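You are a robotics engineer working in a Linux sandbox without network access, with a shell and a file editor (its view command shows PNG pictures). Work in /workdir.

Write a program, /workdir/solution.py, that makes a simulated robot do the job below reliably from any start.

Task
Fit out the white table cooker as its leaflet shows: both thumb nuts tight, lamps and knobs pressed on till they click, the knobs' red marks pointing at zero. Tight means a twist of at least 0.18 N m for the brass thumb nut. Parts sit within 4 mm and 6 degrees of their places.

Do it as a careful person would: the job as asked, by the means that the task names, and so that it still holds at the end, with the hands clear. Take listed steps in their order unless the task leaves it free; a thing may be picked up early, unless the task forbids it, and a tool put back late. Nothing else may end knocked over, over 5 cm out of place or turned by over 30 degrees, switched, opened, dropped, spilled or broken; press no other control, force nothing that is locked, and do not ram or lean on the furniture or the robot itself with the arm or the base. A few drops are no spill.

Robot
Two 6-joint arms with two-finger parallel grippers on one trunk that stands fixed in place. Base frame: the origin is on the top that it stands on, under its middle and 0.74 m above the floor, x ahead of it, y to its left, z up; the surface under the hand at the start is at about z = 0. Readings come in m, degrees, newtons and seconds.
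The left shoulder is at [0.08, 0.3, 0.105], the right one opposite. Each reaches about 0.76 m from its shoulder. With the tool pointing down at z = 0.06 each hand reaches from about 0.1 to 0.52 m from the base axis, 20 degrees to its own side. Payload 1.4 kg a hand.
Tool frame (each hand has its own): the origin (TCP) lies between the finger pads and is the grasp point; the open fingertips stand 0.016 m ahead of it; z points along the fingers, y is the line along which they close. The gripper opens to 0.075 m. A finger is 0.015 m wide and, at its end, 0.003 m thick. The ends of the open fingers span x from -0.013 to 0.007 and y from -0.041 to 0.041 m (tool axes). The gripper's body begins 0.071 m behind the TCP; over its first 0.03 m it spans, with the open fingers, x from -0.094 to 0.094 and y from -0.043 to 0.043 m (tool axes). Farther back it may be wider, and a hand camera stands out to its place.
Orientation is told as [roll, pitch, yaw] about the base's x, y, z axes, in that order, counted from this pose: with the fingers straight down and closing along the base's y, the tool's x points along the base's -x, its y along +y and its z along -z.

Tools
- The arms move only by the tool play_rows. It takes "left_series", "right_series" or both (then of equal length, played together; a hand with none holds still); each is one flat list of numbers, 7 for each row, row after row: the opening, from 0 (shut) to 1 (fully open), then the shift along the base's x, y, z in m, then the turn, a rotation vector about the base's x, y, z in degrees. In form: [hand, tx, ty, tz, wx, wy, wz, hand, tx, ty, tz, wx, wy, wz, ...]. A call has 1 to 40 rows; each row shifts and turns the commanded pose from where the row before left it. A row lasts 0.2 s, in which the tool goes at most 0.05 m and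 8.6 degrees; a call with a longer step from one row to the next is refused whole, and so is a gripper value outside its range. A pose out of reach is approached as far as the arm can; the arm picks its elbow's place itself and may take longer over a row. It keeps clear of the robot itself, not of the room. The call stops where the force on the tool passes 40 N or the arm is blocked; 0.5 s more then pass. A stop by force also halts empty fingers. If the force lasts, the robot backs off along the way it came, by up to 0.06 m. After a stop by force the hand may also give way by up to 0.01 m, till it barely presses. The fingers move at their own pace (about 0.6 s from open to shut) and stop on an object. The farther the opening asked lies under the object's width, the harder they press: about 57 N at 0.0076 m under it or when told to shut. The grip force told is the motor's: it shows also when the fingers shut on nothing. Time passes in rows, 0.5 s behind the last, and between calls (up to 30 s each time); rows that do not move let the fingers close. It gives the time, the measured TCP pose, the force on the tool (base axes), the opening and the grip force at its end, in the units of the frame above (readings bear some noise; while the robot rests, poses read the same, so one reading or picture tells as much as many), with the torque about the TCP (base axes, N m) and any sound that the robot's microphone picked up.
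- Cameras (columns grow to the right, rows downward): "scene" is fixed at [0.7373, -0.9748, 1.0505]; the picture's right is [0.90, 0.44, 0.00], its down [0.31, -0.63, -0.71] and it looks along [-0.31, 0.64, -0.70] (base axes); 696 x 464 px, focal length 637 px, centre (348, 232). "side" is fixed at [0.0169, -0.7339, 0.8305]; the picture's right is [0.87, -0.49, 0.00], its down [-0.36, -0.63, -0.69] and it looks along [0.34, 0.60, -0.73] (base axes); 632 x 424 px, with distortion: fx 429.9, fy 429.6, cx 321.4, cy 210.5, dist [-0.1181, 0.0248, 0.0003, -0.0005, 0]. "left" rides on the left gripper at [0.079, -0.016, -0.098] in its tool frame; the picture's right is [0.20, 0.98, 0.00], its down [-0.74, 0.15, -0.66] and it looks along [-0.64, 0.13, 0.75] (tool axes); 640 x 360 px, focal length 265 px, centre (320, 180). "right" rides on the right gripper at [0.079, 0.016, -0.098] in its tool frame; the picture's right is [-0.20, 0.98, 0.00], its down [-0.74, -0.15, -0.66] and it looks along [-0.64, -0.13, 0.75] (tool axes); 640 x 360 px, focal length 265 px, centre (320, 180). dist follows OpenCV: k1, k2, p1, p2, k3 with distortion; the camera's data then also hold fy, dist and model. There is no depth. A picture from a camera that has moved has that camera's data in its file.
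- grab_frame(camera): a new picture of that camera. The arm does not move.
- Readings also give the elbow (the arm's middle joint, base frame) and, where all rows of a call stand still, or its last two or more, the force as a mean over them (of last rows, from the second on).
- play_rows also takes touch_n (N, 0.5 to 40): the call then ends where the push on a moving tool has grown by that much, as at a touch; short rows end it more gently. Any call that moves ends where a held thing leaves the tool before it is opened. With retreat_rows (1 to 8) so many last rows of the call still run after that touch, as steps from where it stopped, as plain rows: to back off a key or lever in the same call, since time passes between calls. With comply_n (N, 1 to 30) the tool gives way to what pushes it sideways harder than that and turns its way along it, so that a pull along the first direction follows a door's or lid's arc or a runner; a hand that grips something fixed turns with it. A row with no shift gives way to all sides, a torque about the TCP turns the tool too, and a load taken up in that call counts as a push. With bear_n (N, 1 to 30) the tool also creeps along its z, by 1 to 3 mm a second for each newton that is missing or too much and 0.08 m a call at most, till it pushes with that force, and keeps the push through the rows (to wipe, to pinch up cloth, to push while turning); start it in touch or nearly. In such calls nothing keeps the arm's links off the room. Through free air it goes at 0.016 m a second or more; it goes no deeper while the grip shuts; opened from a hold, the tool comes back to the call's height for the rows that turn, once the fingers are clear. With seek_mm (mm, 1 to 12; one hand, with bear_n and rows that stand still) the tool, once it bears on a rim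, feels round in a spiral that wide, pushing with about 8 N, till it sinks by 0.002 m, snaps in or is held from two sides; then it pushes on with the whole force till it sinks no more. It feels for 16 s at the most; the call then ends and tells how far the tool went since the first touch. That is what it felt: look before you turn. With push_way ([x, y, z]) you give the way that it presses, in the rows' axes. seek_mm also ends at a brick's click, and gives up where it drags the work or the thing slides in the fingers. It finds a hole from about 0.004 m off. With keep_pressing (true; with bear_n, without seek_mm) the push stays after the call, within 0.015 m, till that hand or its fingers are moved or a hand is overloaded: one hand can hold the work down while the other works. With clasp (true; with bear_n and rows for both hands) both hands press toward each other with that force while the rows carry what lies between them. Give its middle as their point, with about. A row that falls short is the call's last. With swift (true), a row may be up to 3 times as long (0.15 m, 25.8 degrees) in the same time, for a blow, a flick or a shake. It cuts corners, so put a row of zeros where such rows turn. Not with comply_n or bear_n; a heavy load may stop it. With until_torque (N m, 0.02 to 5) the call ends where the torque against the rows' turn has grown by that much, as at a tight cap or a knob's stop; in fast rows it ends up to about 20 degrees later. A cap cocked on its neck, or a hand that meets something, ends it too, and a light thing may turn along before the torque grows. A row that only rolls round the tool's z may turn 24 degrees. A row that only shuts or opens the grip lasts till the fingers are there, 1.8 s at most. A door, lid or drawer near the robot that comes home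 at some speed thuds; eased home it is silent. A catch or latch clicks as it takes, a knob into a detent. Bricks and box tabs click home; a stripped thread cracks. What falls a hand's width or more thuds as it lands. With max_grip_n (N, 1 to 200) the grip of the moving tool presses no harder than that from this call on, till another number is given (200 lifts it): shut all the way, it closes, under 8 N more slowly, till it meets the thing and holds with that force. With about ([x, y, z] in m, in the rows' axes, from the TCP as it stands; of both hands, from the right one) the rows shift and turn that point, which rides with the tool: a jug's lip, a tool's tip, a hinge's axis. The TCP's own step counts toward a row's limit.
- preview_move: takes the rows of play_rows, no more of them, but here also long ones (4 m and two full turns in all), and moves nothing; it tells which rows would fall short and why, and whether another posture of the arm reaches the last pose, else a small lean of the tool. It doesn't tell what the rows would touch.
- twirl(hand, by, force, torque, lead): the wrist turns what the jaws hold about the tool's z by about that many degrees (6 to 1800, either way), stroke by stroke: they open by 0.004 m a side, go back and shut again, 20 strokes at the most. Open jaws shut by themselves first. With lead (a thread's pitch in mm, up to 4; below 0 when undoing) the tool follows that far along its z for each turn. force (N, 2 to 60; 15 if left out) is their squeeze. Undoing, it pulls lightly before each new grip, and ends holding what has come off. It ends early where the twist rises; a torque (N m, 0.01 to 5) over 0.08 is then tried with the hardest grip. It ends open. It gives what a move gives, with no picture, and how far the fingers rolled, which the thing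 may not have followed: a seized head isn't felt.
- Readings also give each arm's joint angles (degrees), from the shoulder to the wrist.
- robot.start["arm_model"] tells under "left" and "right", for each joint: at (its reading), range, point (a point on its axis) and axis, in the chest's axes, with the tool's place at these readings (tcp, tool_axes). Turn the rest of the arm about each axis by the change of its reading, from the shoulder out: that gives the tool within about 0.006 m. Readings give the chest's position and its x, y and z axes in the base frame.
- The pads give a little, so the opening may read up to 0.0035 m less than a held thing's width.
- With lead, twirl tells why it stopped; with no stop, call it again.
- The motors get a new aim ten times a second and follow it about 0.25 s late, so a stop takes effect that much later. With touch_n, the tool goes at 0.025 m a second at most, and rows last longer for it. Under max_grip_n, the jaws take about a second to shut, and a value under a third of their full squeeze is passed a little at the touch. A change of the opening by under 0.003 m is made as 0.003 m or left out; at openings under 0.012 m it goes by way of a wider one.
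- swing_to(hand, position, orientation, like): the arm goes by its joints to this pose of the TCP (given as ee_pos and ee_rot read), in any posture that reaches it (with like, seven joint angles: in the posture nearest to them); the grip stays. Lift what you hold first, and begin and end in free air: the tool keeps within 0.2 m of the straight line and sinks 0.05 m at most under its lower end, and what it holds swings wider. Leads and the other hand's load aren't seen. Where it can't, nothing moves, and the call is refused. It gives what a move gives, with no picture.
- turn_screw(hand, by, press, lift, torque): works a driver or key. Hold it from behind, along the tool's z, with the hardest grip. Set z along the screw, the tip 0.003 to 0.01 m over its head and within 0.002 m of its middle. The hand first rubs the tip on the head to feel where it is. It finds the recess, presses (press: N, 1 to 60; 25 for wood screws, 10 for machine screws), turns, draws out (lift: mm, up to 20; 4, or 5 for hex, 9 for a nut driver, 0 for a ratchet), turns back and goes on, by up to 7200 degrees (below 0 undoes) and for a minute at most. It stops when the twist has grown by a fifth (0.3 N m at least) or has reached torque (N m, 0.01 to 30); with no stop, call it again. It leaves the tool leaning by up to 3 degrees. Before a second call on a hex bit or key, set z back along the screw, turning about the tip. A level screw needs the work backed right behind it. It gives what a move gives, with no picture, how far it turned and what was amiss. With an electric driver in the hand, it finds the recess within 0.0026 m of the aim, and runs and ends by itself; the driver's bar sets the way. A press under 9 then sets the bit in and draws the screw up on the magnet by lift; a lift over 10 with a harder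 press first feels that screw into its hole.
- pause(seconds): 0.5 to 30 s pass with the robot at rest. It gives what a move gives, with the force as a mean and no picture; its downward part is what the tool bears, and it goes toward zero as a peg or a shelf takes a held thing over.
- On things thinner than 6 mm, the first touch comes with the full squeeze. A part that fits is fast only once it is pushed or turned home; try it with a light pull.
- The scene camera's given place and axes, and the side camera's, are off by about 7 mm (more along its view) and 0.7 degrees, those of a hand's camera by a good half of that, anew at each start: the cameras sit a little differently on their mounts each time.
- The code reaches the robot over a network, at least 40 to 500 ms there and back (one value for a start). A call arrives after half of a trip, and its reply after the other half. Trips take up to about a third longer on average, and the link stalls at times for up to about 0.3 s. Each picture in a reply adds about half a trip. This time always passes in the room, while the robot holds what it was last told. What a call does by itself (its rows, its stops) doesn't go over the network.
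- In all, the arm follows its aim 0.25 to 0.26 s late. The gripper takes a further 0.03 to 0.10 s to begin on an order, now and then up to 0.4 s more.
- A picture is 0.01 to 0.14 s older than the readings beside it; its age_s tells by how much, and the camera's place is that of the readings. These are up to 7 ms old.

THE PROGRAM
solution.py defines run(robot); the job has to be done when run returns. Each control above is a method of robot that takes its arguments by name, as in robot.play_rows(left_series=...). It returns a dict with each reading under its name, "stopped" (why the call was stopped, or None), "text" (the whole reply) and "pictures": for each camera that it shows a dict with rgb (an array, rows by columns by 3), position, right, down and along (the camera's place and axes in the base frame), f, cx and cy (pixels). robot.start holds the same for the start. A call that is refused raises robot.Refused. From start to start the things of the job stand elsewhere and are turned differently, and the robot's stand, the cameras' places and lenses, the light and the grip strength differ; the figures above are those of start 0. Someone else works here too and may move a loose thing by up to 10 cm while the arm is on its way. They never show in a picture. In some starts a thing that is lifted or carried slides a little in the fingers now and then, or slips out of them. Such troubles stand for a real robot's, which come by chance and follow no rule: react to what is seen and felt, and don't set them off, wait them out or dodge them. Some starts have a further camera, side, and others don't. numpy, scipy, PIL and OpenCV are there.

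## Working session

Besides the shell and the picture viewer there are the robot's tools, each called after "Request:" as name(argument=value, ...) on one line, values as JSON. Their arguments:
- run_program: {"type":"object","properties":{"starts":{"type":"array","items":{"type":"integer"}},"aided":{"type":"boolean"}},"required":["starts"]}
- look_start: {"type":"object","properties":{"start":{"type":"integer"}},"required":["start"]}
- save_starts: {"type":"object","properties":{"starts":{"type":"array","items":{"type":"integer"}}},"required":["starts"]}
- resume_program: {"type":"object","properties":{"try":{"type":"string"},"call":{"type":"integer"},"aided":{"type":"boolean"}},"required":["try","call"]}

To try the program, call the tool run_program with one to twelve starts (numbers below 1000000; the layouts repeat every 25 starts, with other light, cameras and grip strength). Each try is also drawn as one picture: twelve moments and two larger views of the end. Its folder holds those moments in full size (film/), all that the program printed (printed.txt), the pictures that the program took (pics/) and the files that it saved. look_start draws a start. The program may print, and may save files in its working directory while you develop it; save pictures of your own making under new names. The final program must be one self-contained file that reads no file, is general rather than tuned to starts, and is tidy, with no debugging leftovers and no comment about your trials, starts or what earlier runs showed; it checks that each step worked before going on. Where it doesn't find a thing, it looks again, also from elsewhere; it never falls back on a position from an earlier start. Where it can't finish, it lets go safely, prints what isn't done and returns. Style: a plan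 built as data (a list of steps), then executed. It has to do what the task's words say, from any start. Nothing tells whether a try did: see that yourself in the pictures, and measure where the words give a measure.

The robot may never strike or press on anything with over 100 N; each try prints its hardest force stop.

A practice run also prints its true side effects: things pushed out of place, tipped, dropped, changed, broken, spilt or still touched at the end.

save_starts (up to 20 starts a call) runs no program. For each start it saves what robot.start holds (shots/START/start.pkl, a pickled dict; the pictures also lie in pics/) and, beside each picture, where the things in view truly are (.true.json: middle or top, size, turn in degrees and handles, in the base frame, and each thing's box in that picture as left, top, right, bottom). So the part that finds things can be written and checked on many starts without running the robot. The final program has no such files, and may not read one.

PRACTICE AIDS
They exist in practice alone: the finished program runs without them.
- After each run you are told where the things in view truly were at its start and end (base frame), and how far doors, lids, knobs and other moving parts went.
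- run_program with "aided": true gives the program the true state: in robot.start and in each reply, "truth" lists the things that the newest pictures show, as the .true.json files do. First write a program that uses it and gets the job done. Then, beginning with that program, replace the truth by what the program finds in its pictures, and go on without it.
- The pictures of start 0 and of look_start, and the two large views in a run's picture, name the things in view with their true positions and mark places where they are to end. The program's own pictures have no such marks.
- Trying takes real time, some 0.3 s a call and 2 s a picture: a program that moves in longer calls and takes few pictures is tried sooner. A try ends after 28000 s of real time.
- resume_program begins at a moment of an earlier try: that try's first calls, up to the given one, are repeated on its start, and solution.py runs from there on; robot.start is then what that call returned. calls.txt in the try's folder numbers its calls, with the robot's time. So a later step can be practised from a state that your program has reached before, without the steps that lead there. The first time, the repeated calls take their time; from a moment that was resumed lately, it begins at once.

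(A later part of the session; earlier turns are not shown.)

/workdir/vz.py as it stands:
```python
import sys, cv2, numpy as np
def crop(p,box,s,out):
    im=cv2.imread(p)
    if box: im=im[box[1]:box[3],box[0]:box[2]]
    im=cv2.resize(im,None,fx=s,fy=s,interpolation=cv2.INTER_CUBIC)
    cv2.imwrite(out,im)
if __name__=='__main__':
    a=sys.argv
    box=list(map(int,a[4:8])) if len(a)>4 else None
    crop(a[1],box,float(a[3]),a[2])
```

View /workdir/runs/003_start1/pics/000_side.png

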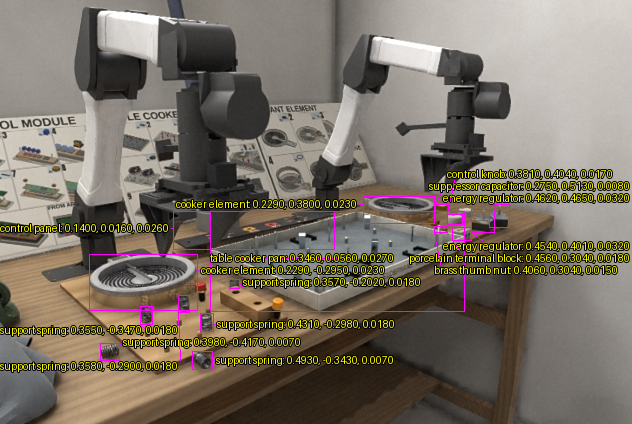

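```bash
cd /workdir; tail -n +151 v/layouts.txt; python3 -c "
import cv2,numpy as np
for k in range(0,25,5):
    ims=[np.hstack([cv2.imread(f'shots/{i}/pics/000_right.png')[:230],cv2.imread(f'shots/{i}/pics/000_left.png')[:230]]) for i in range(k,k+5)]
    cv2.imwrite(f'v/h{k}.png',np.vstack(ims))
"
```

```text
  e cooker pan: 326 -10 27 y90   | 
--- 15
  ss thumb nut: 359 244 15 y-90   | 
  control knob: 381 354 17 y90   | 
  ontrol panel: 140 0 26 y90   | 
  oker element: 229 -345 23 y180   | 229 330 23 y180   | 
  gy regulator: 439 382 32 y2   | 449 328 32 y90   | 
  rminal block: 481 261 17 y-123 T21  | 
  pport spring: 385 -361 18 y-95   | 387 -235 10 y-172   | 402 -462 7 y0 T90  | 415 -307 18 y137   | 445 -465 7 y179 T90  | 485 -360 10 y73   | 
  or capacitor: 493 393 8 y-134 T90  | 
  e cooker pan: 349 -8 27 y89   | 
--- 16
  ss thumb nut: 359 244 15 y-90   | 
  control knob: 381 354 17 y90   | 
  ontrol panel: 131 -10 26 y90   | 
  oker element: 229 -345 23 y180   | 229 330 23 y180   | 
  gy regulator: 462 424 32 y15   | 470 349 32 y-176   | 
  rminal block: 407 308 18 y-179   | 
  pport spring: 359 -351 18 y52   | 361 -454 10 y90   | 406 -421 18 y138   | 411 -308 18 y165   | 458 -408 18 y-159   | 486 -276 10 y-38   | 
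  or capacitor: 407 248 19 y90   | 
  e cooker pan: 341 -3 27 y93   | 
--- 17
  ss thumb nut: 359 244 15 y-90   | 
  control knob: 381 354 17 y90   | 
  ontrol panel: 134 -31 26 y98   | 
  oker element: 229 -345 23 y180   | 229 330 23 y180   | 
  gy regulator: 461 447 29 y73 T15  | 485 370 30 y-54 T16  | 
  rminal block: 459 293 18 y136   | 
  pport spring: 347 -273 18 y-23   | 354 -352 18 y47   | 370 -315 18 y100   | 490 -447 7 y68 T90  | 492 -346 7 y-90 T90  | 493 -287 7 y-94 T90  | 
  or capacitor: 407 248 19 y90   | 
  e cooker pan: 350 1 27 y90   | 
--- 18
  ss thumb nut: 359 244 15 y-90   | 
  control knob: 381 354 17 y90   | 
  ontrol panel: 131 -10 26 y90   | 
  oker element: 229 -345 23 y180   | 229 330 23 y180   | 
  gy regulator: 449 402 32 y90   | 465 298 32 y-1   | 
  rminal block: 425 239 18 y-133   | 
  pport spring: 274 -452 10 y61   | 326 -452 10 y156   | 354 -361 18 y54   | 396 -415 18 y94   | 434 -343 18 y-178   | 469 -226 7 y-180 T90  | 
  or capacitor: 472 444 11 y-178   | 
  e cooker pan: 326 -10 27 y90   | 
--- 19
  ss thumb nut: 359 244 15 y-90   | 
  control knob: 381 354 17 y90   | 
  ontrol panel: 131 -10 26 y90   | 
  oker element: 229 -345 23 y180   | 229 330 23 y180   | 
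  gy regulator: 439 429 32 y-86   | 448 364 32 y-52   | 
  rminal block: 420 291 18 y39   | 
  pport spring: 240 -454 10 y-26   | 349 -423 18 y-151   | 383 -341 18 y-3   | 390 -402 18 y154   | 390 -222 7 y-179 T90  | 485 -241 10 y11   | 
  or capacitor: 257 444 16 y-120 T24  | 
  e cooker pan: 323 1 27 y90   | 
--- 20
  ss thumb nut: 359 244 15 y-90   | 
  control knob: 381 354 17 y90   | 
  ontrol panel: 131 -10 26 y90   | 
  oker element: 229 -345 23 y180   | 229 330 23 y180   | 
  gy regulator: 449 328 32 y90   | 449 402 32 y90   | 
  rminal block: 415 238 18 y14   | 
  pport spring: 351 -320 18 y58   | 355 -285 18 y173   | 366 -363 18 y8   | 378 -409 18 y-72   | 424 -444 18 y-13   | 473 -410 18 y-169   | 
  or capacitor: 403 293 19 y-22   | 
  e cooker pan: 326 -10 27 y90   | 
--- 21
  ss thumb nut: 359 244 15 y-90   | 
  control knob: 381 354 17 y90   | 
  ontrol panel: 133 -3 26 y87   | 
  oker element: 229 -345 23 y180   | 229 330 23 y180   | 
  gy regulator: 433 421 32 y3   | 443 318 32 y-124   | 
  rminal block: 456 254 18 y90   | 
  pport spring: 346 -223 7 y-175 T90  | 376 -411 18 y149   | 415 -334 18 y-90   | 433 -301 18 y-26   | 466 -452 10 y-25   | 491 -261 7 y-94 T90  | 
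  or capacitor: 407 248 19 y90   | 
  e cooker pan: 353 -3 27 y90   | 
--- 22
  ss thumb nut: 359 244 15 y-90   | 
  control knob: 381 354 17 y90   | 
  ontrol panel: 129 12 26 y88   | 
  oker element: 229 330 23 y180   | 232 -364 23 y-176   | 
  gy regulator: 449 328 32 y90   | 488 425 29 y-173 T17  | 
  rminal block: 456 254 18 y90   | 
  pport spring: 350 -238 7 y-175 T90  | 365 -391 18 y-41   | 369 -343 18 y-130   | 388 -468 7 y9 T90  | 437 -381 18 y-49   | 462 -325 18 y-164   | 
  or capacitor: 299 226 19 y5   | 
  e cooker pan: 334 -4 27 y91   | 
--- 23
  ss thumb nut: 359 244 15 y-90   | 
  control knob: 396 348 17 y-145   | 
  ontrol panel: 129 2 26 y87   | 
  oker element: 229 -345 23 y-180   | 229 330 23 y180   | 
  gy regulator: 449 402 32 y90   | 487 321 29 y-22 T15  | 
  rminal block: 456 254 18 y90   | 
  pport spring: 252 -455 10 y48   | 356 -394 18 y107   | 369 -295 18 y-167   | 407 -333 18 y-36   | 431 -237 10 y-4   | 434 -453 10 y-145   | 
  or capacitor: 266 455 8 y-138 T90  | 
  e cooker pan: 329 3 27 y90   | 
--- 24
  ss thumb nut: 359 244 15 y-90   | 
  control knob: 381 354 17 y90   | 
  ontrol panel: 137 -10 26 y90   | 
  oker element: 229 -345 23 y180   | 229 330 23 y-180   | 
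  gy regulator: 449 328 32 y90   | 489 426 29 y-159 T14  | 
  rminal block: 464 241 18 y-113   | 
  pport spring: 353 -413 18 y172   | 361 -323 18 y-132   | 403 -407 18 y172   | 403 -304 18 y86   | 484 -406 10 y-33   | 496 -318 7 y89 T90  | 
  or capacitor: 417 261 19 y107   | 
  e cooker pan: 326 -10 27 y90   | 
```

View /workdir/v/h0.png

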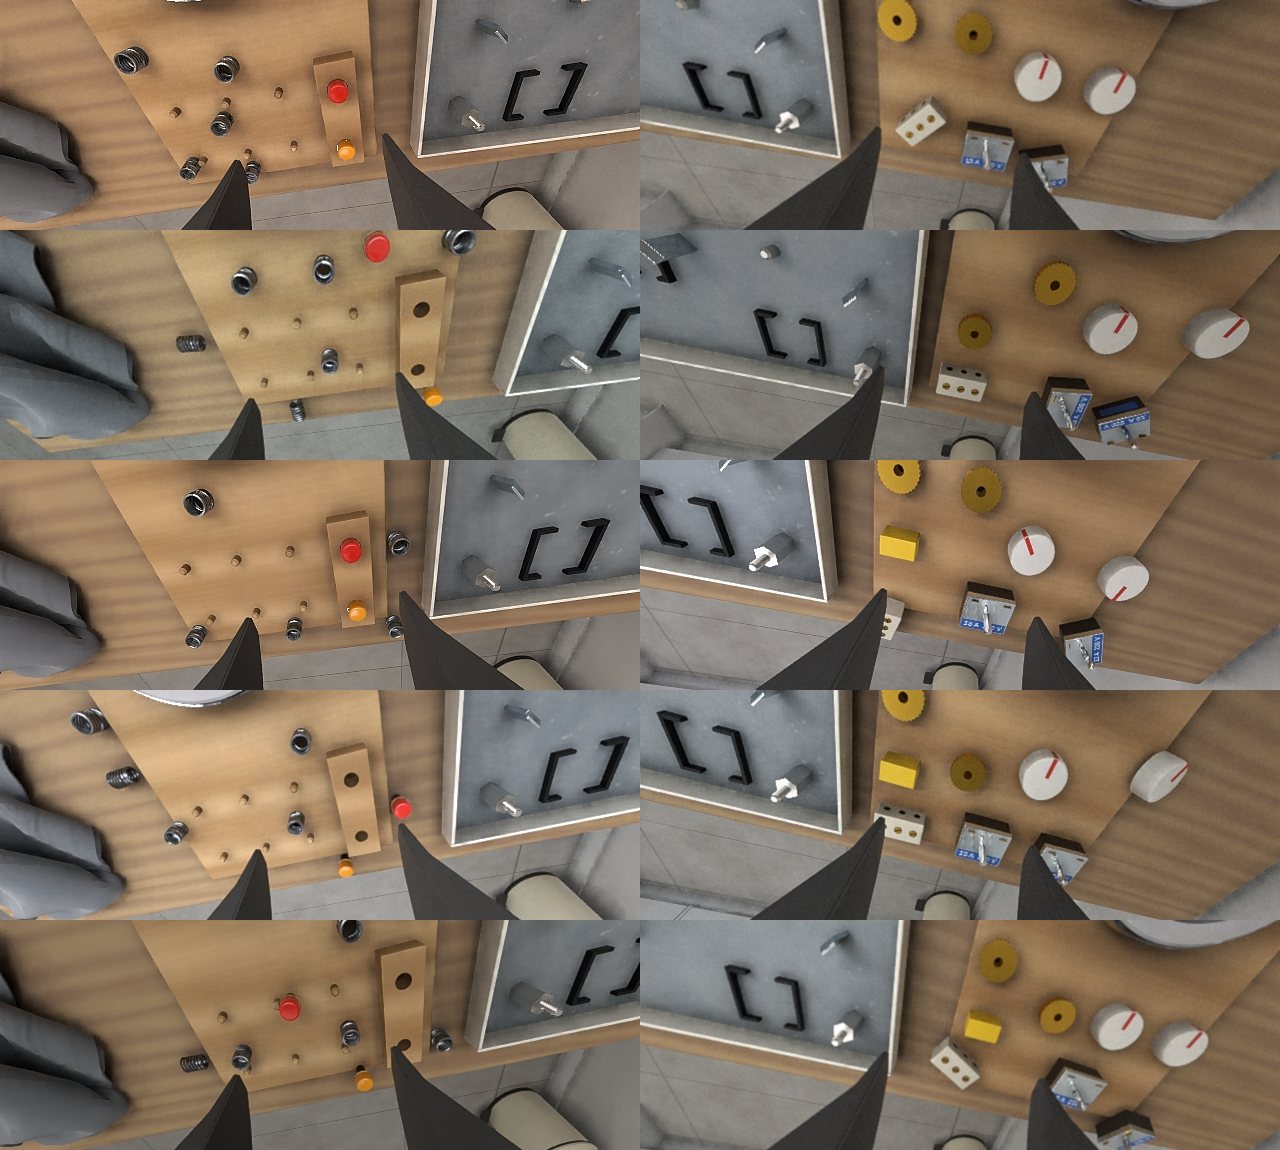

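View /workdir/v/h5.png

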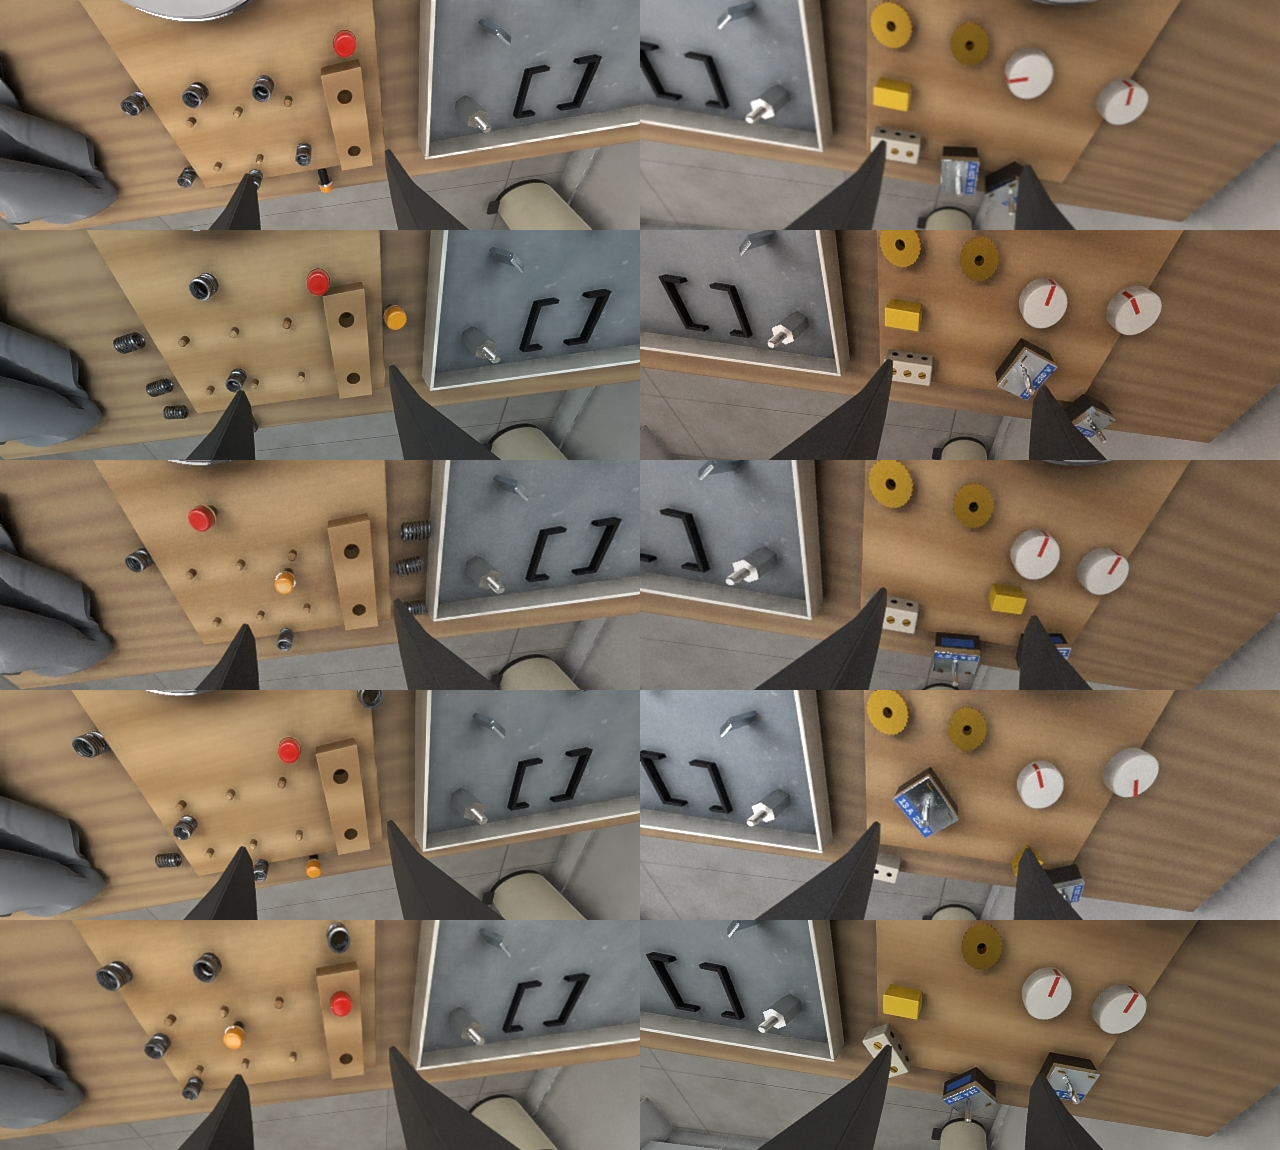

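View /workdir/v/h10.png

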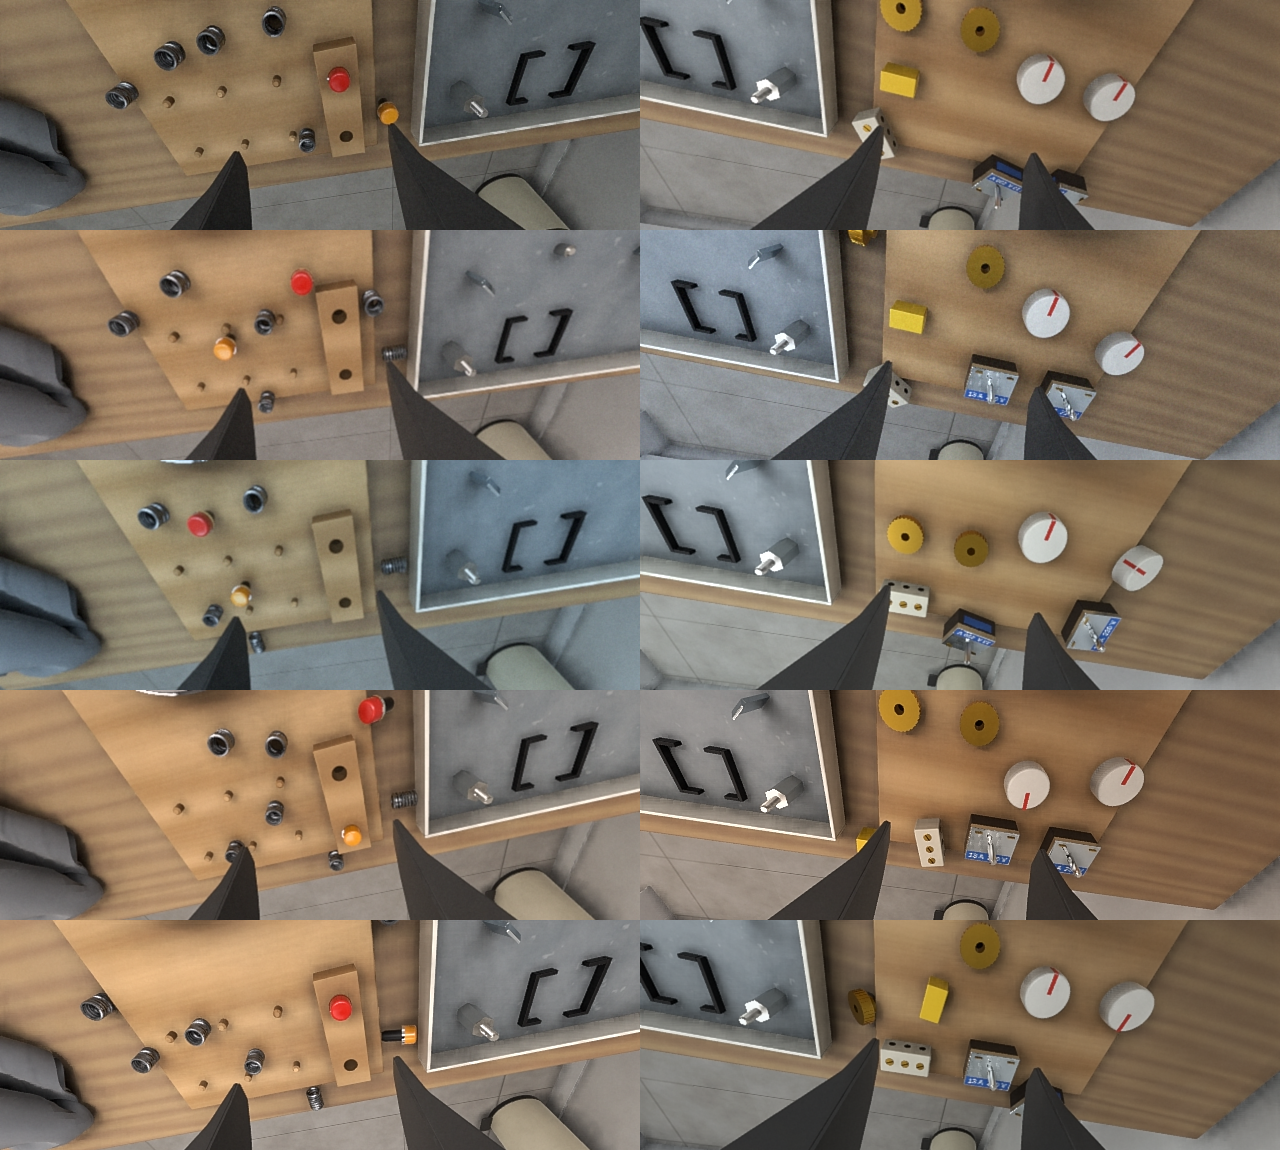

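View /workdir/v/h15.png

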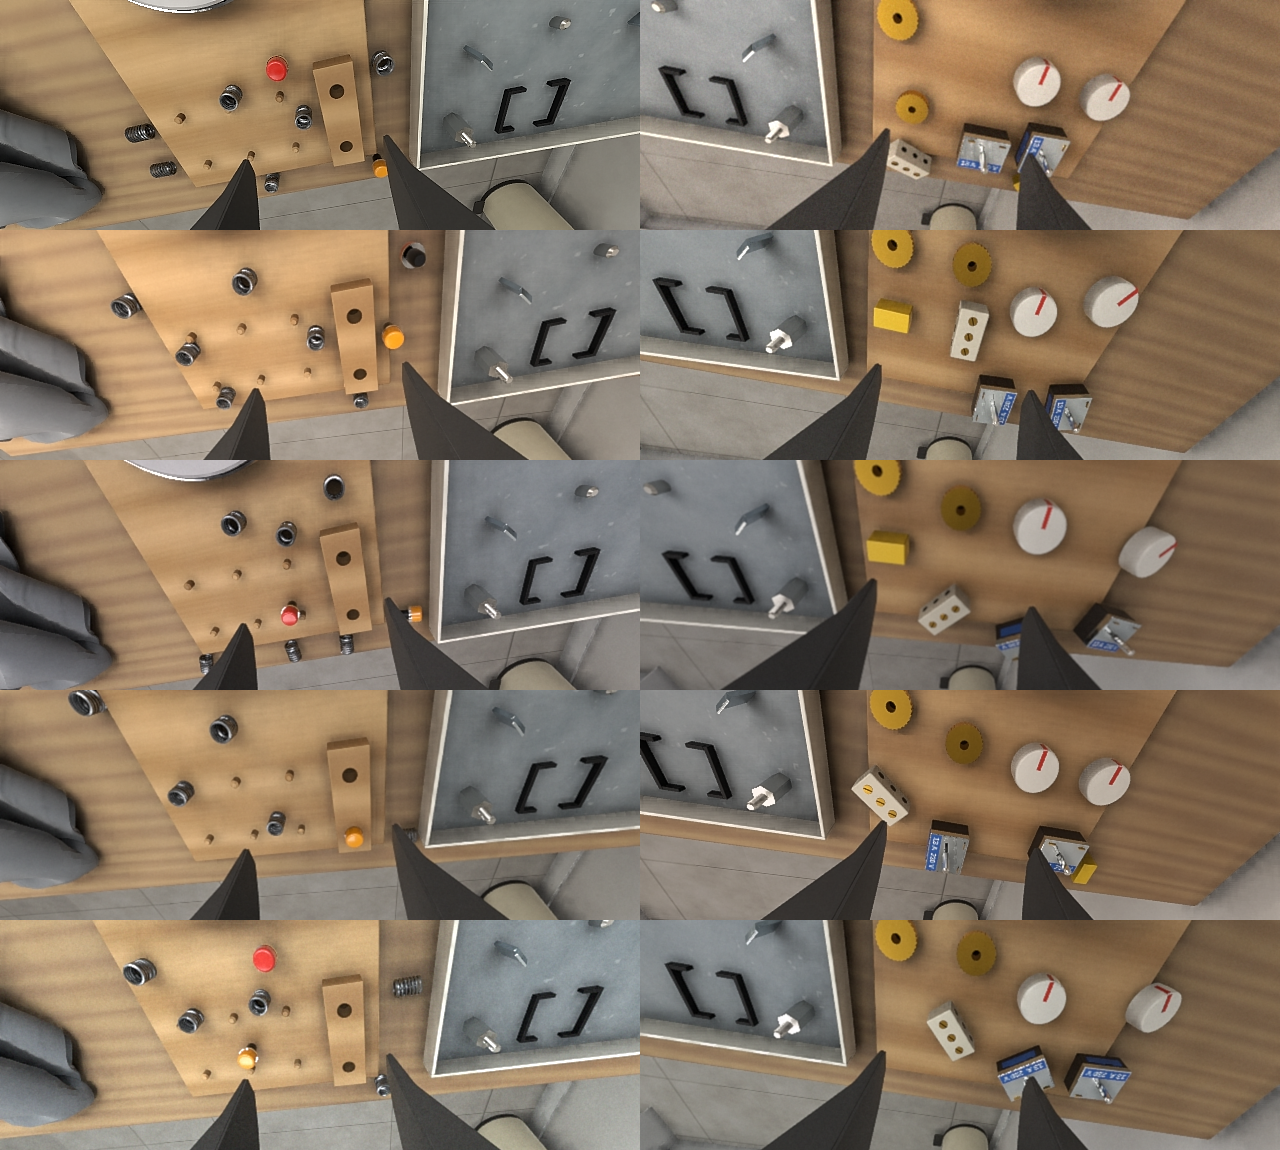

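View /workdir/v/h20.png

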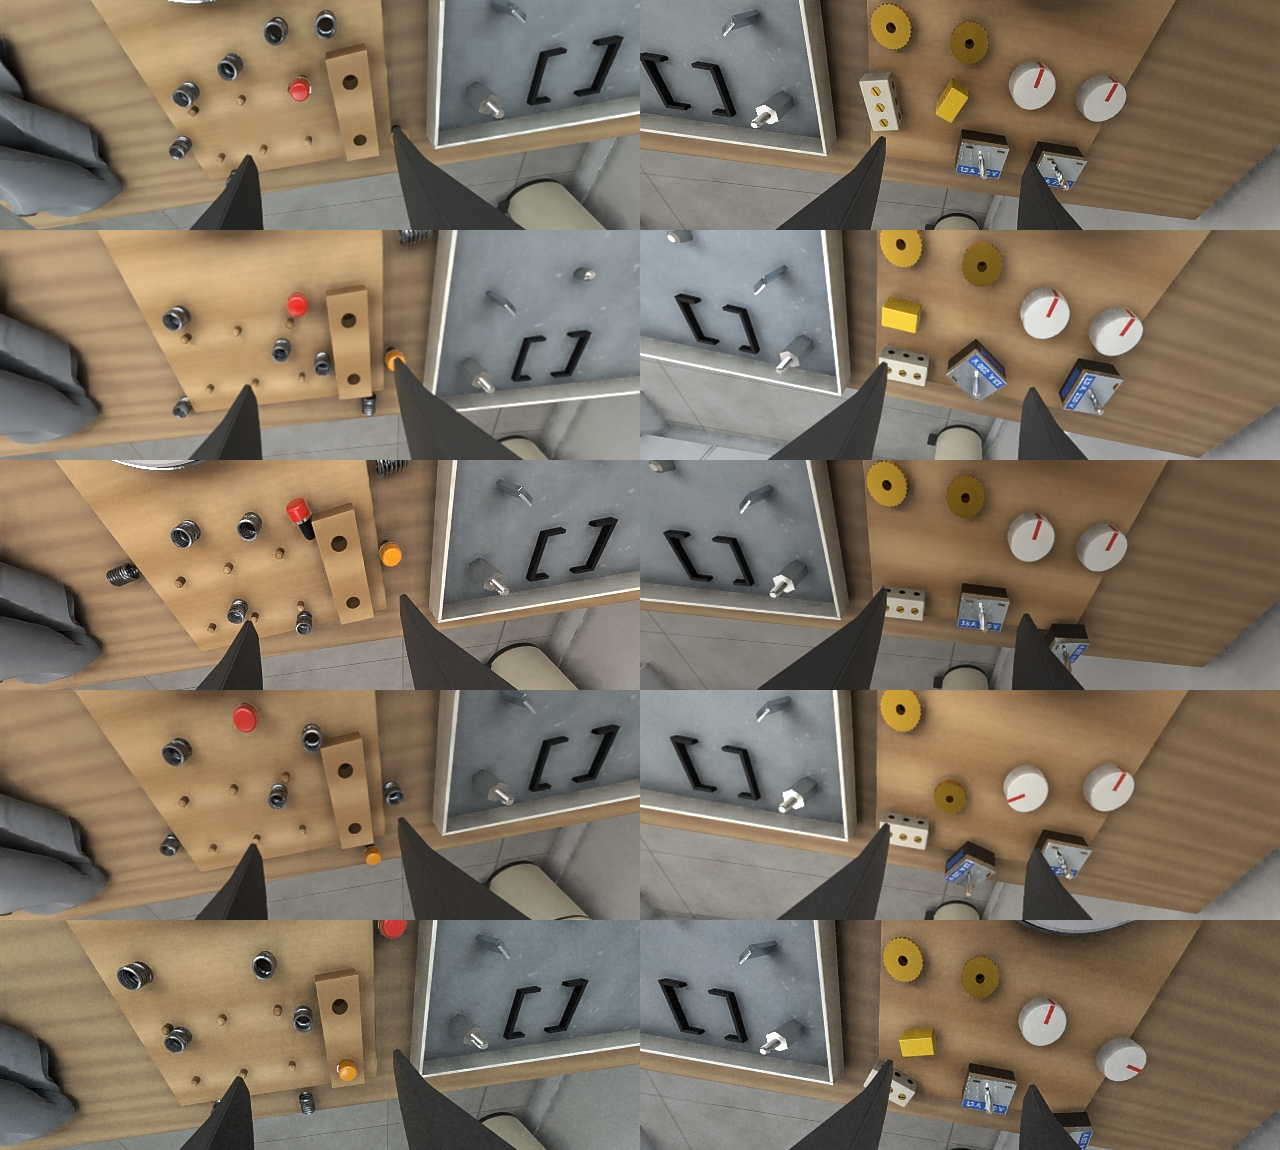

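```bash
cd /workdir; cat > solution.py <<'E'
import numpy as np, os, time, sys, pickle
from scipy.spatial.transform import Rotation as Rot
R0=np.diag([-1.,1,-1])
def Rof(rpy): return Rot.from_euler('xyz',rpy,degrees=True).as_matrix()@R0
def run(robot):
    print(os.getcwd(), os.listdir('.'), sys.path, os.cpu_count(), os.path.exists('/workdir/vz.py'))
    print([a for a in dir(robot) if not a.startswith('_')])
    S={'r':robot.start}
    def show(r,h):
        print({k:v for k,v in r.items() if k.startswith(h) or k in('t','stopped')}, list(r.get('pictures',{})))
    def go(h,p,rpy,g=1):
        r=S['r']; p0=np.array(r[h+'_ee_pos']); Ra=Rof(r[h+'_ee_rot'])
        w=Rot.from_matrix(Rof(rpy)@Ra.T).as_rotvec(degrees=True); d=np.array(p)-p0
        n=int(max(np.linalg.norm(d)/0.03,np.linalg.norm(w)/6))+1
        rows=[g,*(d/n),*(w/n)]*n
        t=time.time()
        r=robot.play_rows(**{h+'_series':[float(x) for x in rows]}); S['r']=r
        print('go',h,p,rpy,time.time()-t); show(r,h)
        return r
    def pic(c):
        t=time.time()
        r=robot.grab_frame(camera=c); print('pic',time.time()-t, list(r.keys()), r['text'][:200]); return r
    r=go('right',[0.35,-0.25,0.2],[0,0,0]); print(r['text']); print(r.keys())
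    pic('right')
    go('right',[0.30,-0.1,0.2],[0,20,0]); pic('right')
    go('right',[0.30,-0.0,0.2],[0,35,0]); pic('right')
    go('right',[0.36,-0.1,0.12],[0,0,0]); pic('right')
    go('right',[0.26,-0.1,0.12],[0,0,0]); pic('right')
    go('right',[0.26,0.0,0.12],[0,0,45]); pic('right')
    go('right',[0.36,0.0,0.12],[0,0,45]); pic('right')
    go('right',[0.2,-0.1,0.12],[0,0,90]); pic('right')
    go('right',[0.3,-0.3,0.2],[0,0,0]); pic('right')
    go('left',[0.30,0.1,0.2],[0,20,0]); pic('left')
    go('left',[0.2,0.1,0.12],[0,0,-90]); pic('left')
    pic('scene')
    print(robot.preview_move(left_series=[1,0,0,0.1,0,0,0,1,0.5,0,0,0,0,0]))
E
```

```text
(no output)
```

Request:
run_program(starts=[0], aided=true)

```text
start 0: the program ran to its end; ended at 30 s after 24 calls; force stops 0; side effects: none; picture: runs/004_start0/film.png
truly, at the start (base frame, m): table cooker pan middle [0.335, -0.005, 0.027], turned 88.0 degrees; support spring middle [0.277, -0.455, 0.01], turned 159.0 degrees; support spring middle [0.41, -0.377, 0.018], turned 119.0 degrees; support spring middle [0.465, -0.37, 0.018], turned -118.0 degrees; cooker element middle [0.229, -0.345, 0.023], turned 180.0 degrees; energy regulator middle [0.463, 0.388, 0.032], turned 111.0 degrees; support spring middle [0.368, -0.355, 0.018], turned -138.0 degrees; support spring middle [0.349, -0.421, 0.018], turned 59.0 degrees; support spring middle [0.449, -0.426, 0.018], turned 131.0 degrees; cooker element middle [0.24, 0.39, 0.023], turned -92.0 degrees; energy regulator middle [0.449, 0.328, 0.032], turned 90.0 degrees; porcelain terminal block middle [0.436, 0.266, 0.018], turned 138.0 degrees; suppressor capacitor middle [0.303, 0.255, 0.019], turned -132.0 degrees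; control panel middle [0.131, -0.01, 0.026], turned 90.0 degrees; brass thumb nut middle [0.359, 0.244, 0.015], turned -90.0 degrees; control knob middle [0.381, 0.354, 0.017], turned 90.0 degrees
truly, at the end (base frame, m): table cooker pan middle [0.335, -0.005, 0.027], turned 88.0 degrees; support spring middle [0.277, -0.455, 0.01], turned 159.0 degrees; support spring middle [0.41, -0.377, 0.018], turned 119.0 degrees; support spring middle [0.465, -0.37, 0.018], turned -118.0 degrees; cooker element middle [0.229, -0.345, 0.023], turned 180.0 degrees; energy regulator middle [0.463, 0.388, 0.032], turned 111.0 degrees; support spring middle [0.368, -0.355, 0.018], turned -138.0 degrees; support spring middle [0.349, -0.421, 0.018], turned 59.0 degrees; support spring middle [0.449, -0.426, 0.018], turned 131.0 degrees; cooker element middle [0.24, 0.39, 0.023], turned -92.0 degrees; energy regulator middle [0.449, 0.328, 0.032], turned 90.0 degrees; porcelain terminal block middle [0.436, 0.266, 0.018], turned 138.0 degrees; suppressor capacitor middle [0.303, 0.255, 0.019], turned -132.0 degrees; control panel middle [0.131, -0.01, 0.026], turned 90.0 degrees; brass thumb nut middle [0.359, 0.244, 0.015], turned -90.0 degrees; control knob middle [0.381, 0.354, 0.017], turned 90.0 degrees
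end (1 is at the shoulder); short by 0.047 m and 0.0 degrees; no clear posture reaches the last pose from here)', 'truth': [{'name': 'table cooker pan', 'centre': [0.335, -0.005, 0.027], 'size': [0.406, 0.286, 0.053], 'yaw': 88.0, 'tilt': 0, 'foot_top_z': [0.0, 0.053]}, {'name': 'support spring', 'centre': [0.277, -0.455, 0.01], 'size': [0.015, 0.015, 0.02], 'yaw': 159.0, 'tilt': 0, 'foot_top_z': [0.0, 0.02]}, {'name': 'support spring', 'centre': [0.41, -0.377, 0.018], 'size': [0.015, 0.015, 0.02], 'yaw': 119.0, 'tilt': 0, 'foot_top_z': [0.008, 0.028]}, {'name': 'support spring', 'centre': [0.465, -0.37, 0.018], 'size': [0.015, 0.015, 0.02], 'yaw': -118.0, 'tilt': 0, 'foot_top_z': [0.008, 0.028]}, {'name': 'cooker element', 'centre': [0.229, -0.345, 0.023], 'size': [0.189, 0.165, 0.029], 'yaw': 180.0, 'tilt': 0, 'foot_top_z': [0.008, 0.037]}, {'name': 'energy regulator', 'centre': [0.463, 0.388, 0.032], 'size': [0.042, 0.034, 0.047], 'yaw': 111.0, 'tilt': 0, 'foot_top_z': [0.008, 0.055]}, {'name': 'support spring', 'centre': [0.368, -0.355, 0.018], 'size': [0.015, 0.015, 0.02], 'yaw': -138.0, 'tilt': 0, 'foot_top_z': [0.008, 0.028]}, {'name': 'support spring', 'centre': [0.349, -0.421, 0.018], 'size': [0.015, 0.015, 0.02], 'yaw': 59.0, 'tilt': 0, 'foot_top_z': [0.008, 0.028]}, {'name': 'support spring', 'centre': [0.449, -0.426, 0.018], 'size': [0.015, 0.015, 0.02], 'yaw': 131.0, 'tilt': 0, 'foot_top_z': [0.008, 0.028]}, {'name': 'cooker element', 'centre': [0.24, 0.39, 0.023], 'size': [0.189, 0.165, 0.029], 'yaw': -92.0, 'tilt': 0, 'foot_top_z': [0.008, 0.037]}, {'name': 'energy regulator', 'centre': [0.449, 0.328, 0.032], 'size': [0.042, 0.034, 0.047], 'yaw': 90.0, 'tilt': 0, 'foot_top_z': [0.008, 0.055]}, {'name': 'porcelain terminal block', 'centre': [0.436, 0.266, 0.018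], 'size': [0.042, 0.022, 0.02], 'yaw': 138.0, 'tilt': 0, 'foot_top_z': [0.008, 0.028]}, {'name': 'suppressor capacitor', 'centre': [0.303, 0.255, 0.019], 'size': [0.026, 0.015, 0.022], 'yaw': -132.0, 'tilt': 0, 'foot_top_z': [0.008, 0.03]}, {'name': 'control panel', 'centre': [0.131, -0.01, 0.026], 'size': [0.37, 0.056, 0.003], 'yaw': 90.0, 'tilt': 0, 'foot_top_z': [0.024, 0.027]}, {'name': 'brass thumb nut', 'centre': [0.359, 0.244, 0.015], 'size': [0.026, 0.026, 0.014], 'yaw': -90.0, 'tilt': 0, 'foot_top_z': [0.008, 0.022]}, {'name': 'control knob', 'centre': [0.381, 0.354, 0.017], 'size': [0.034, 0.034, 0.017], 'yaw': 90.0, 'tilt': 0, 'foot_top_z': [0.008, 0.025]}], 'pictures': {}}
```

```bash
cd /workdir; ls -R runs | tail -70
```

```text
004_start0

runs/003_start1:
pics

runs/003_start1/pics:
000_left.json
000_left.png
000_right.json
000_right.png
000_scene.json
000_scene.png
000_side.json
000_side.png

runs/004_start0:
calls.txt
film
film.png
pics
printed.txt
solution.py

runs/004_start0/film:
00_0s.png
01_5s.png
02_5s.png
03_13s.png
04_18s.png
05_18s.png
06_23s.png
07_23s.png
08_29s.png
09_29s.png
10_29s.png
11_30s.png

runs/004_start0/pics:
000_left.json
000_left.png
000_right.json
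000_right.png
000_scene.json
000_scene.png
000_side.json
000_side.png
002_right.json
002_right.png
004_right.json
004_right.png
006_right.json
006_right.png
009_right.json
009_right.png
011_right.json
011_right.png
014_right.json
014_right.png
016_right.json
016_right.png
019_right.json
019_right.png
021_right.json
021_right.png
024_left.json
024_left.png
026_left.json
026_left.png
028_scene.json
028_scene.png
```

```bash
cd /workdir; cut -c1-700 runs/004_start0/printed.txt | head -60; cat runs/004_start0/calls.txt | cut -c1-150 | head -8; python3 -c "
import cv2,numpy as np,glob
f=[p for p in sorted(glob.glob('runs/004_start0/pics/*.png')) if '000_' not in p and 'scene' not in p]
ims=[cv2.imread(p) for p in f]
ims.append(ims[0]*0)
cv2.imwrite('v/a.png',np.vstack([np.hstack(ims[i:i+2]) for i in range(0,6,2)]))
cv2.imwrite('v/b.png',np.vstack([np.hstack(ims[i:i+2]) for i in range(6,12,2)]))
"
```

```text
['Refused', 'start']
go right [0.35, -0.25, 0.2] [0, 0, 0] 0.8193778991699219
{'stopped': None, 't': 1.3, 'right_ee_pos': [0.3737, -0.2727, 0.1577], 'right_ee_rot': [0.5, 0.6, 0.1], 'right_contact_force': [0.7, 0.4, -0.1], 'right_moment': [0.03, 0.0, -0.01], 'right_grip_width': 0.075, 'right_grip_force': 0.0, 'right_joint angles': [4.1, 20.7, 0.0, 72.7, 87.2, 89.5, 4.0], 'right_elbow': [0.1731, -0.2922, 0.3522], 'right hand out of reach, approached as far as the arm can': 'row 3 (row 3: joint 4 at its end (1 is at the shoulder); short by 0.025 m and 0.0 degrees)', "right joints allow a turn about the tool's z of": [120.0, -130.0]} []
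t: 1.3
left_ee_pos: [0.3968, 0.2957, 0.1275]
left_ee_rot: [-0.3, 0.4, 0.1]
left_contact_force: [0.5, -0.9, 1.1]
left_moment: [-0.02, 0.0, -0.03]
left_grip_width: 0.075
left_grip_force: 0.1
left_joint angles: [0.5, 24.9, 0.0, 73.7, 81.8, 89.7, 0.6]
left_elbow: [0.1911, 0.299, 0.3441]
right_ee_pos: [0.3737, -0.2727, 0.1577]
right_ee_rot: [0.5, 0.6, 0.1]
right_contact_force: [0.7, 0.4, -0.1]
right_moment: [0.03, 0.0, -0.01]
right_grip_width: 0.075
right_grip_force: 0.0
right_joint angles: [4.1, 20.7, 0.0, 72.7, 87.2, 89.5, 4.0]
right_elbow: [0.1731, -0.2922, 0.3522]
right hand out of reach, approached as far as the arm can: row 3 (row 3: joint 4 at its end (1 is at the shoulder); short by 0.025 m and 0.0 degrees)
right joints allow a turn about the tool's z of: [120.0, -130.0]
chest position: [-0.0002, 0.0, 0.1051]
chest axes: [[1.0, 0.0, 0.0], [0.0, 1.0, 0.0], [0.0, 0.0, 1.0]]
dict_keys(['stopped', 'text', 't', 'left_ee_pos', 'left_ee_rot', 'left_contact_force', 'left_moment', 'left_grip_width', 'left_grip_force', 'left_joint angles', 'left_elbow', 'right_ee_pos', 'right_ee_rot', 'right_contact_force', 'right_moment', 'right_grip_width', 'right_grip_force', 'right_joint angles', 'right_elbow', 'right hand out of reach, approached as far as the arm can', "right joints allow a turn about the tool's z of", 'chest position', 'chest axes', 'truth', 'pictures'])
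pic 1.1224637031555176 ['stopped', 'text', 'taken', 'truth', 'pictures'] taken
go right [0.3, -0.1, 0.2] [0, 20, 0] 0.8034014701843262
{'stopped': None, 't': 2.9, 'right_ee_pos': [0.3735, -0.2691, 0.1596], 'right_ee_rot': [0.5, 0.3, 0.1], 'right_contact_force': [1.3, 0.3, 0.1], 'right_moment': [0.03, 0.0, -0.01], 'right_grip_width': 0.075, 'right_grip_force': 0.0, 'right_joint angles': [4.7, 20.3, 0.0, 72.7, 87.2, 89.5, 4.6], 'right_elbow': [0.1708, -0.2909, 0.3531], 'right hand out of reach, approached as far as the arm can': 'row 1 (row 1: joint 4 at its end (1 is at the shoulder); short by 0.024 m and 3.0 degrees)', "right joints allow a turn about the tool's z of": [110.0, -130.0]} []
pic 0.9466321468353271 ['stopped', 'text', 'taken', 'truth', 'pictures'] taken
go right [0.3, -0.0, 0.2] [0, 35, 0] 0.8157229423522949
{'stopped': None, 't': 4.6, 'right_ee_pos': [0.3714, -0.2657, 0.1599], 'right_ee_rot': [0.5, 0.6, 0.2], 'right_contact_force': [-0.3, -0.3, 0.6], 'right_moment': [0.02, -0.02, 0.02], 'right_grip_width': 0.075, 'right_grip_force': 0.1, 'right_joint angles': [5.3, 20.3, 0.0, 72.7, 87.6, 89.5, 5.1], 'right_elbow': [0.1711, -0.2899, 0.353], 'right hand out of reach, approached as far as the arm can': 'row 1 (row 1: joint 4 at its end (1 is at the shoulder); short by 0.024 m and 3.0 degrees)', "right joints allow a turn about the tool's z of": [110.0, -130.0]} []
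pic 0.8628013134002686 ['stopped', 'text', 'taken', 'truth', 'pictures'] taken
go right [0.36, -0.1, 0.12] [0, 0, 0] 1.6199464797973633
{'stopped': None, 't': 7.3, 'right_ee_pos': [0.3542, -0.1005, 0.1248], 'right_ee_rot': [-0.1, 0.4, -0.1], 'right_contact_force': [-0.6, -1.0, -0.1], 'right_moment': [0.0, -0.01, 0.03], 'right_grip_width': 0.075, 'right_grip_force': 0.1, 'right_joint angles': [30.5, 27.8, 0.0, 69.9, 82.6, 89.8, 30.6], 'right_elbow': [0.1832, -0.2269, 0.339], "right joints allow a turn about the tool's z of": [90.0, -150.0]} []
pic 1.0243968963623047 ['stopped', 'text', 'taken', 'truth', 'pictures'] taken
go right [0.26, -0.1, 0.12] [0, 0, 0] 1.1720850467681885
{'stopped': None, 't': 9.4, 'right_ee_pos': [0.2649, -0.0985, 0.1169], 'right_ee_rot': [-0.2, 0.4, 0.0], 'right_contact_force': [1.4, 0.7, 0.9], 'right_moment': [0.02, 0.0, 0.02], 'right_grip_width': 0.075, 'right_grip_force': 0.2, 'right_joint angles': [39.0, 10.9, 0.0, 94.6, 75.0, 89.9, 39.0], 'right_elbow': [0.1142, -0.256, 0.364], "right joints allow a turn about the tool's z of": [80.0, -170.0]} []
pic 1.024721622467041 ['stopped', 'text', 'taken', 'truth', 'pictures'] taken
go right [0.26, 0.0, 0.12] [0, 0, 45] 1.6423494815826416
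{'stopped': None, 't': 12.8, 'right_ee_pos': [0.2594, 0.0004, 0.1224], 'right_ee_rot': [0.2, -1.3, 44.2], 'right_contact_force': [0.1, 0.1, 0.3], 'right_moment': [0.01, -0.06, 0.02], 'right_grip_width': 0.075, 'right_grip_force': 0.1, 'right_joint angles': [55.1, 28.8, 0.0, 68.7, 81.2, 90.1, 10.9], 'right_elbow': [0.144, -0.179, 0.3362], "right joints allow a turn about the tool's z of": [110.0, -130.0]} []
pic 1.3224232196807861 ['stopped', 'text', 'taken', 'truth', 'pictures'] taken
go right [0.36, 0.0, 0.12] [0, 0, 45] 0.9757821559906006
{'stopped': None, 't': 14.8, 'right_ee_pos': [0.3144, 0.0009, 0.1199], 'right_ee_rot': [-0.1, -1.0, 45.0], 'right_contact_force': [-2.2, -2.0, -0.1], 'right_moment': [0.01, -0.03, 0.01], 'right_grip_width': 0.075, 'right_grip_force': 0.0, 'right_joint angles': [49.4, 39.3, 0.0, 52.6, 87.1, 90.2, 4.4], 'right_elbow': [0.182, -0.1581, 0.3091], 'right hand out of reach, approached as far as the arm can': 'row 3 (row 3: joint 4 at its end (1 is at the shoulder); short by 0.017 m and 1.0 degrees)', "right joints allow a turn about the tool's z of": [110.0, -120.0]} []
pic 0.8091561794281006 ['stopped', 'text', 'taken', 'truth', 'pictures'] taken
go right [0.2, -0.1, 0.12] [0, 0, 90] 3.0751237869262695
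{'stopped': None, 't': 17.9, 'right_ee_pos': [0.2023, -0.0997, 0.1166], 'right_ee_rot': [0.3, 0.9, 89.3], 'right_contact_force': [0.4, 0.2, 0.0], 'right_moment': [0.02, -0.02, 0.0], 'right_grip_width': 0.075, 'right_grip_force': 0.1, 'right_joint angles': [59.8, 3.2, 0.0, 103.4, 74.3, 90.2, -29.5], 'right_elbow': [0.0768, -0.2699, 0.3688], "right joints allow a turn about the tool's z of": [160.0, -90.0]} []
pic 1.253774642944336 ['stopped', 'text', 'taken', 'truth', 'pictures'] taken
go right [0.3, -0.3, 0.2] [0, 0, 0] 2.0085508823394775
{'stopped': None, 't': 21.7, 'right_ee_pos': [0.2769, -0.2552, 0.1795], 'right_ee_rot': [-0.6, -0.3, 22.5], 'right_contact_force': [-0.6, -0.2, -0.8], 'right_moment': [-0.01, -0.05, 0.01], 'right_grip_width': 0.075, 'right_grip_force': 0.0, 'right_joint angles': [13.8, -0.9, 0.0, 93.0, 87.5, 90.5, -8.7], 'right_elbow': [0.0761, -0.2961, 0.369], 'right hand out of reach, approached as far as the arm can': 'row 12 (row 12: joint 4 at its end (1 is at the shoulder); short by 0.009 m and 3.0 degrees)', "right joints allow a turn about the tool's z of": [90.0, -70.0]} []
pic 0.9223413467407227 ['stopped', 'text', 'taken', 'truth', 'pictures'] taken
go left [0.3, 0.1, 0.2] [0, 20, 0] 0.8526837825775146
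{'stopped': None, 't': 23.5, 'left_ee_pos': [0.3758, 0.2551, 0.1354], 'left_ee_rot': [-0.1, 4.7, -0.1], 'left_contact_force': [-0.3, 0.3, -2.1], 'left_moment': [0.01, 0.02, -0.04], 'left_grip_width': 0.075, 'left_grip_force': 0.0, 'left_joint angles': [6.8, 24.9, 0.0, 72.8, 86.9, 89.3, 6.7], 'left_elbow': [0.1899, 0.284, 0.3449], 'left hand out of reach, approached as far as the arm can': 'row 2 (row 2: joint 4 at its end (1 is at the shoulder); short by 0.009 m and 1.0 degrees)', "left joints allow a turn about the tool's z of": [130.0, -110.0]} []
pic 1.2722327709197998 ['stopped', 'text', 'taken', 'truth', 'pictures'] taken
go left [0.2, 0.1, 0.12] [0, 0, -90] 2.4441707134246826
{'stopped': None, 't': 28.1, 'left_ee_pos': [0.1997, 0.0977, 0.1264], 'left_ee_rot': [-0.9, -0.3, -89.0], 'left_contact_force': [0.7, -0.9, 0.7], 'left_moment': [-0.02, 0.05, 0.02], 'left_grip_width': 0.075, 'left_grip_force': 0.1, 'left_joint angles': [59.7, 2.6, 0.0, 101.6, 76.0, 89.1, -29.3], 'left_elbow': [0.0761, 0.273, 0.369], "left joints allow a turn about the tool's z of": [90.0, -160.0]} []
pic 1.4297583103179932 ['stopped', 'text', 'taken', 'truth', 'pictures'] taken
pic 1.1599757671356201 ['stopped', 'text', 'taken', 'truth', 'pictures'] taken
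{'stopped': None, 'text': 'left hand would fall short: row 1, 2 (row 1: joint 4 at its end (1 is at the shoulder); short by 0.047 m and 0.0 degrees; no clear posture reaches the last pose from here)', 'left hand would fall short': 'row 1, 2 (row 1: joint 4 at its end (1 is at the shoulder); short by 0.047 m and 0.0 degrees; no clear posture reaches the last pose from here)', 'truth': [{'name': 'table cooker pan', 'centre': [0.335, -0.005, 0.027], 'size': [0.406, 0.286, 0.053], 'yaw': 88.0, 'tilt': 0, 'foot_top_z': [0.0, 0.053]}, {'name': 'support spring', 'centre': [0.277, -0.455, 0.01], 'size': [0.015, 0.015, 0.02], 'yaw': 159.0, 'tilt': 0, 'foot_top_z': [0.0, 0.02]}, {'name': 'support spri
1 1.3 s play_rows
2 1.7 s grab_frame
3 2.9 s play_rows
4 3.3 s grab_frame
5 4.6 s play_rows
6 5.0 s grab_frame
7 7.3 s play_rows
8 7.6 s grab_frame
```

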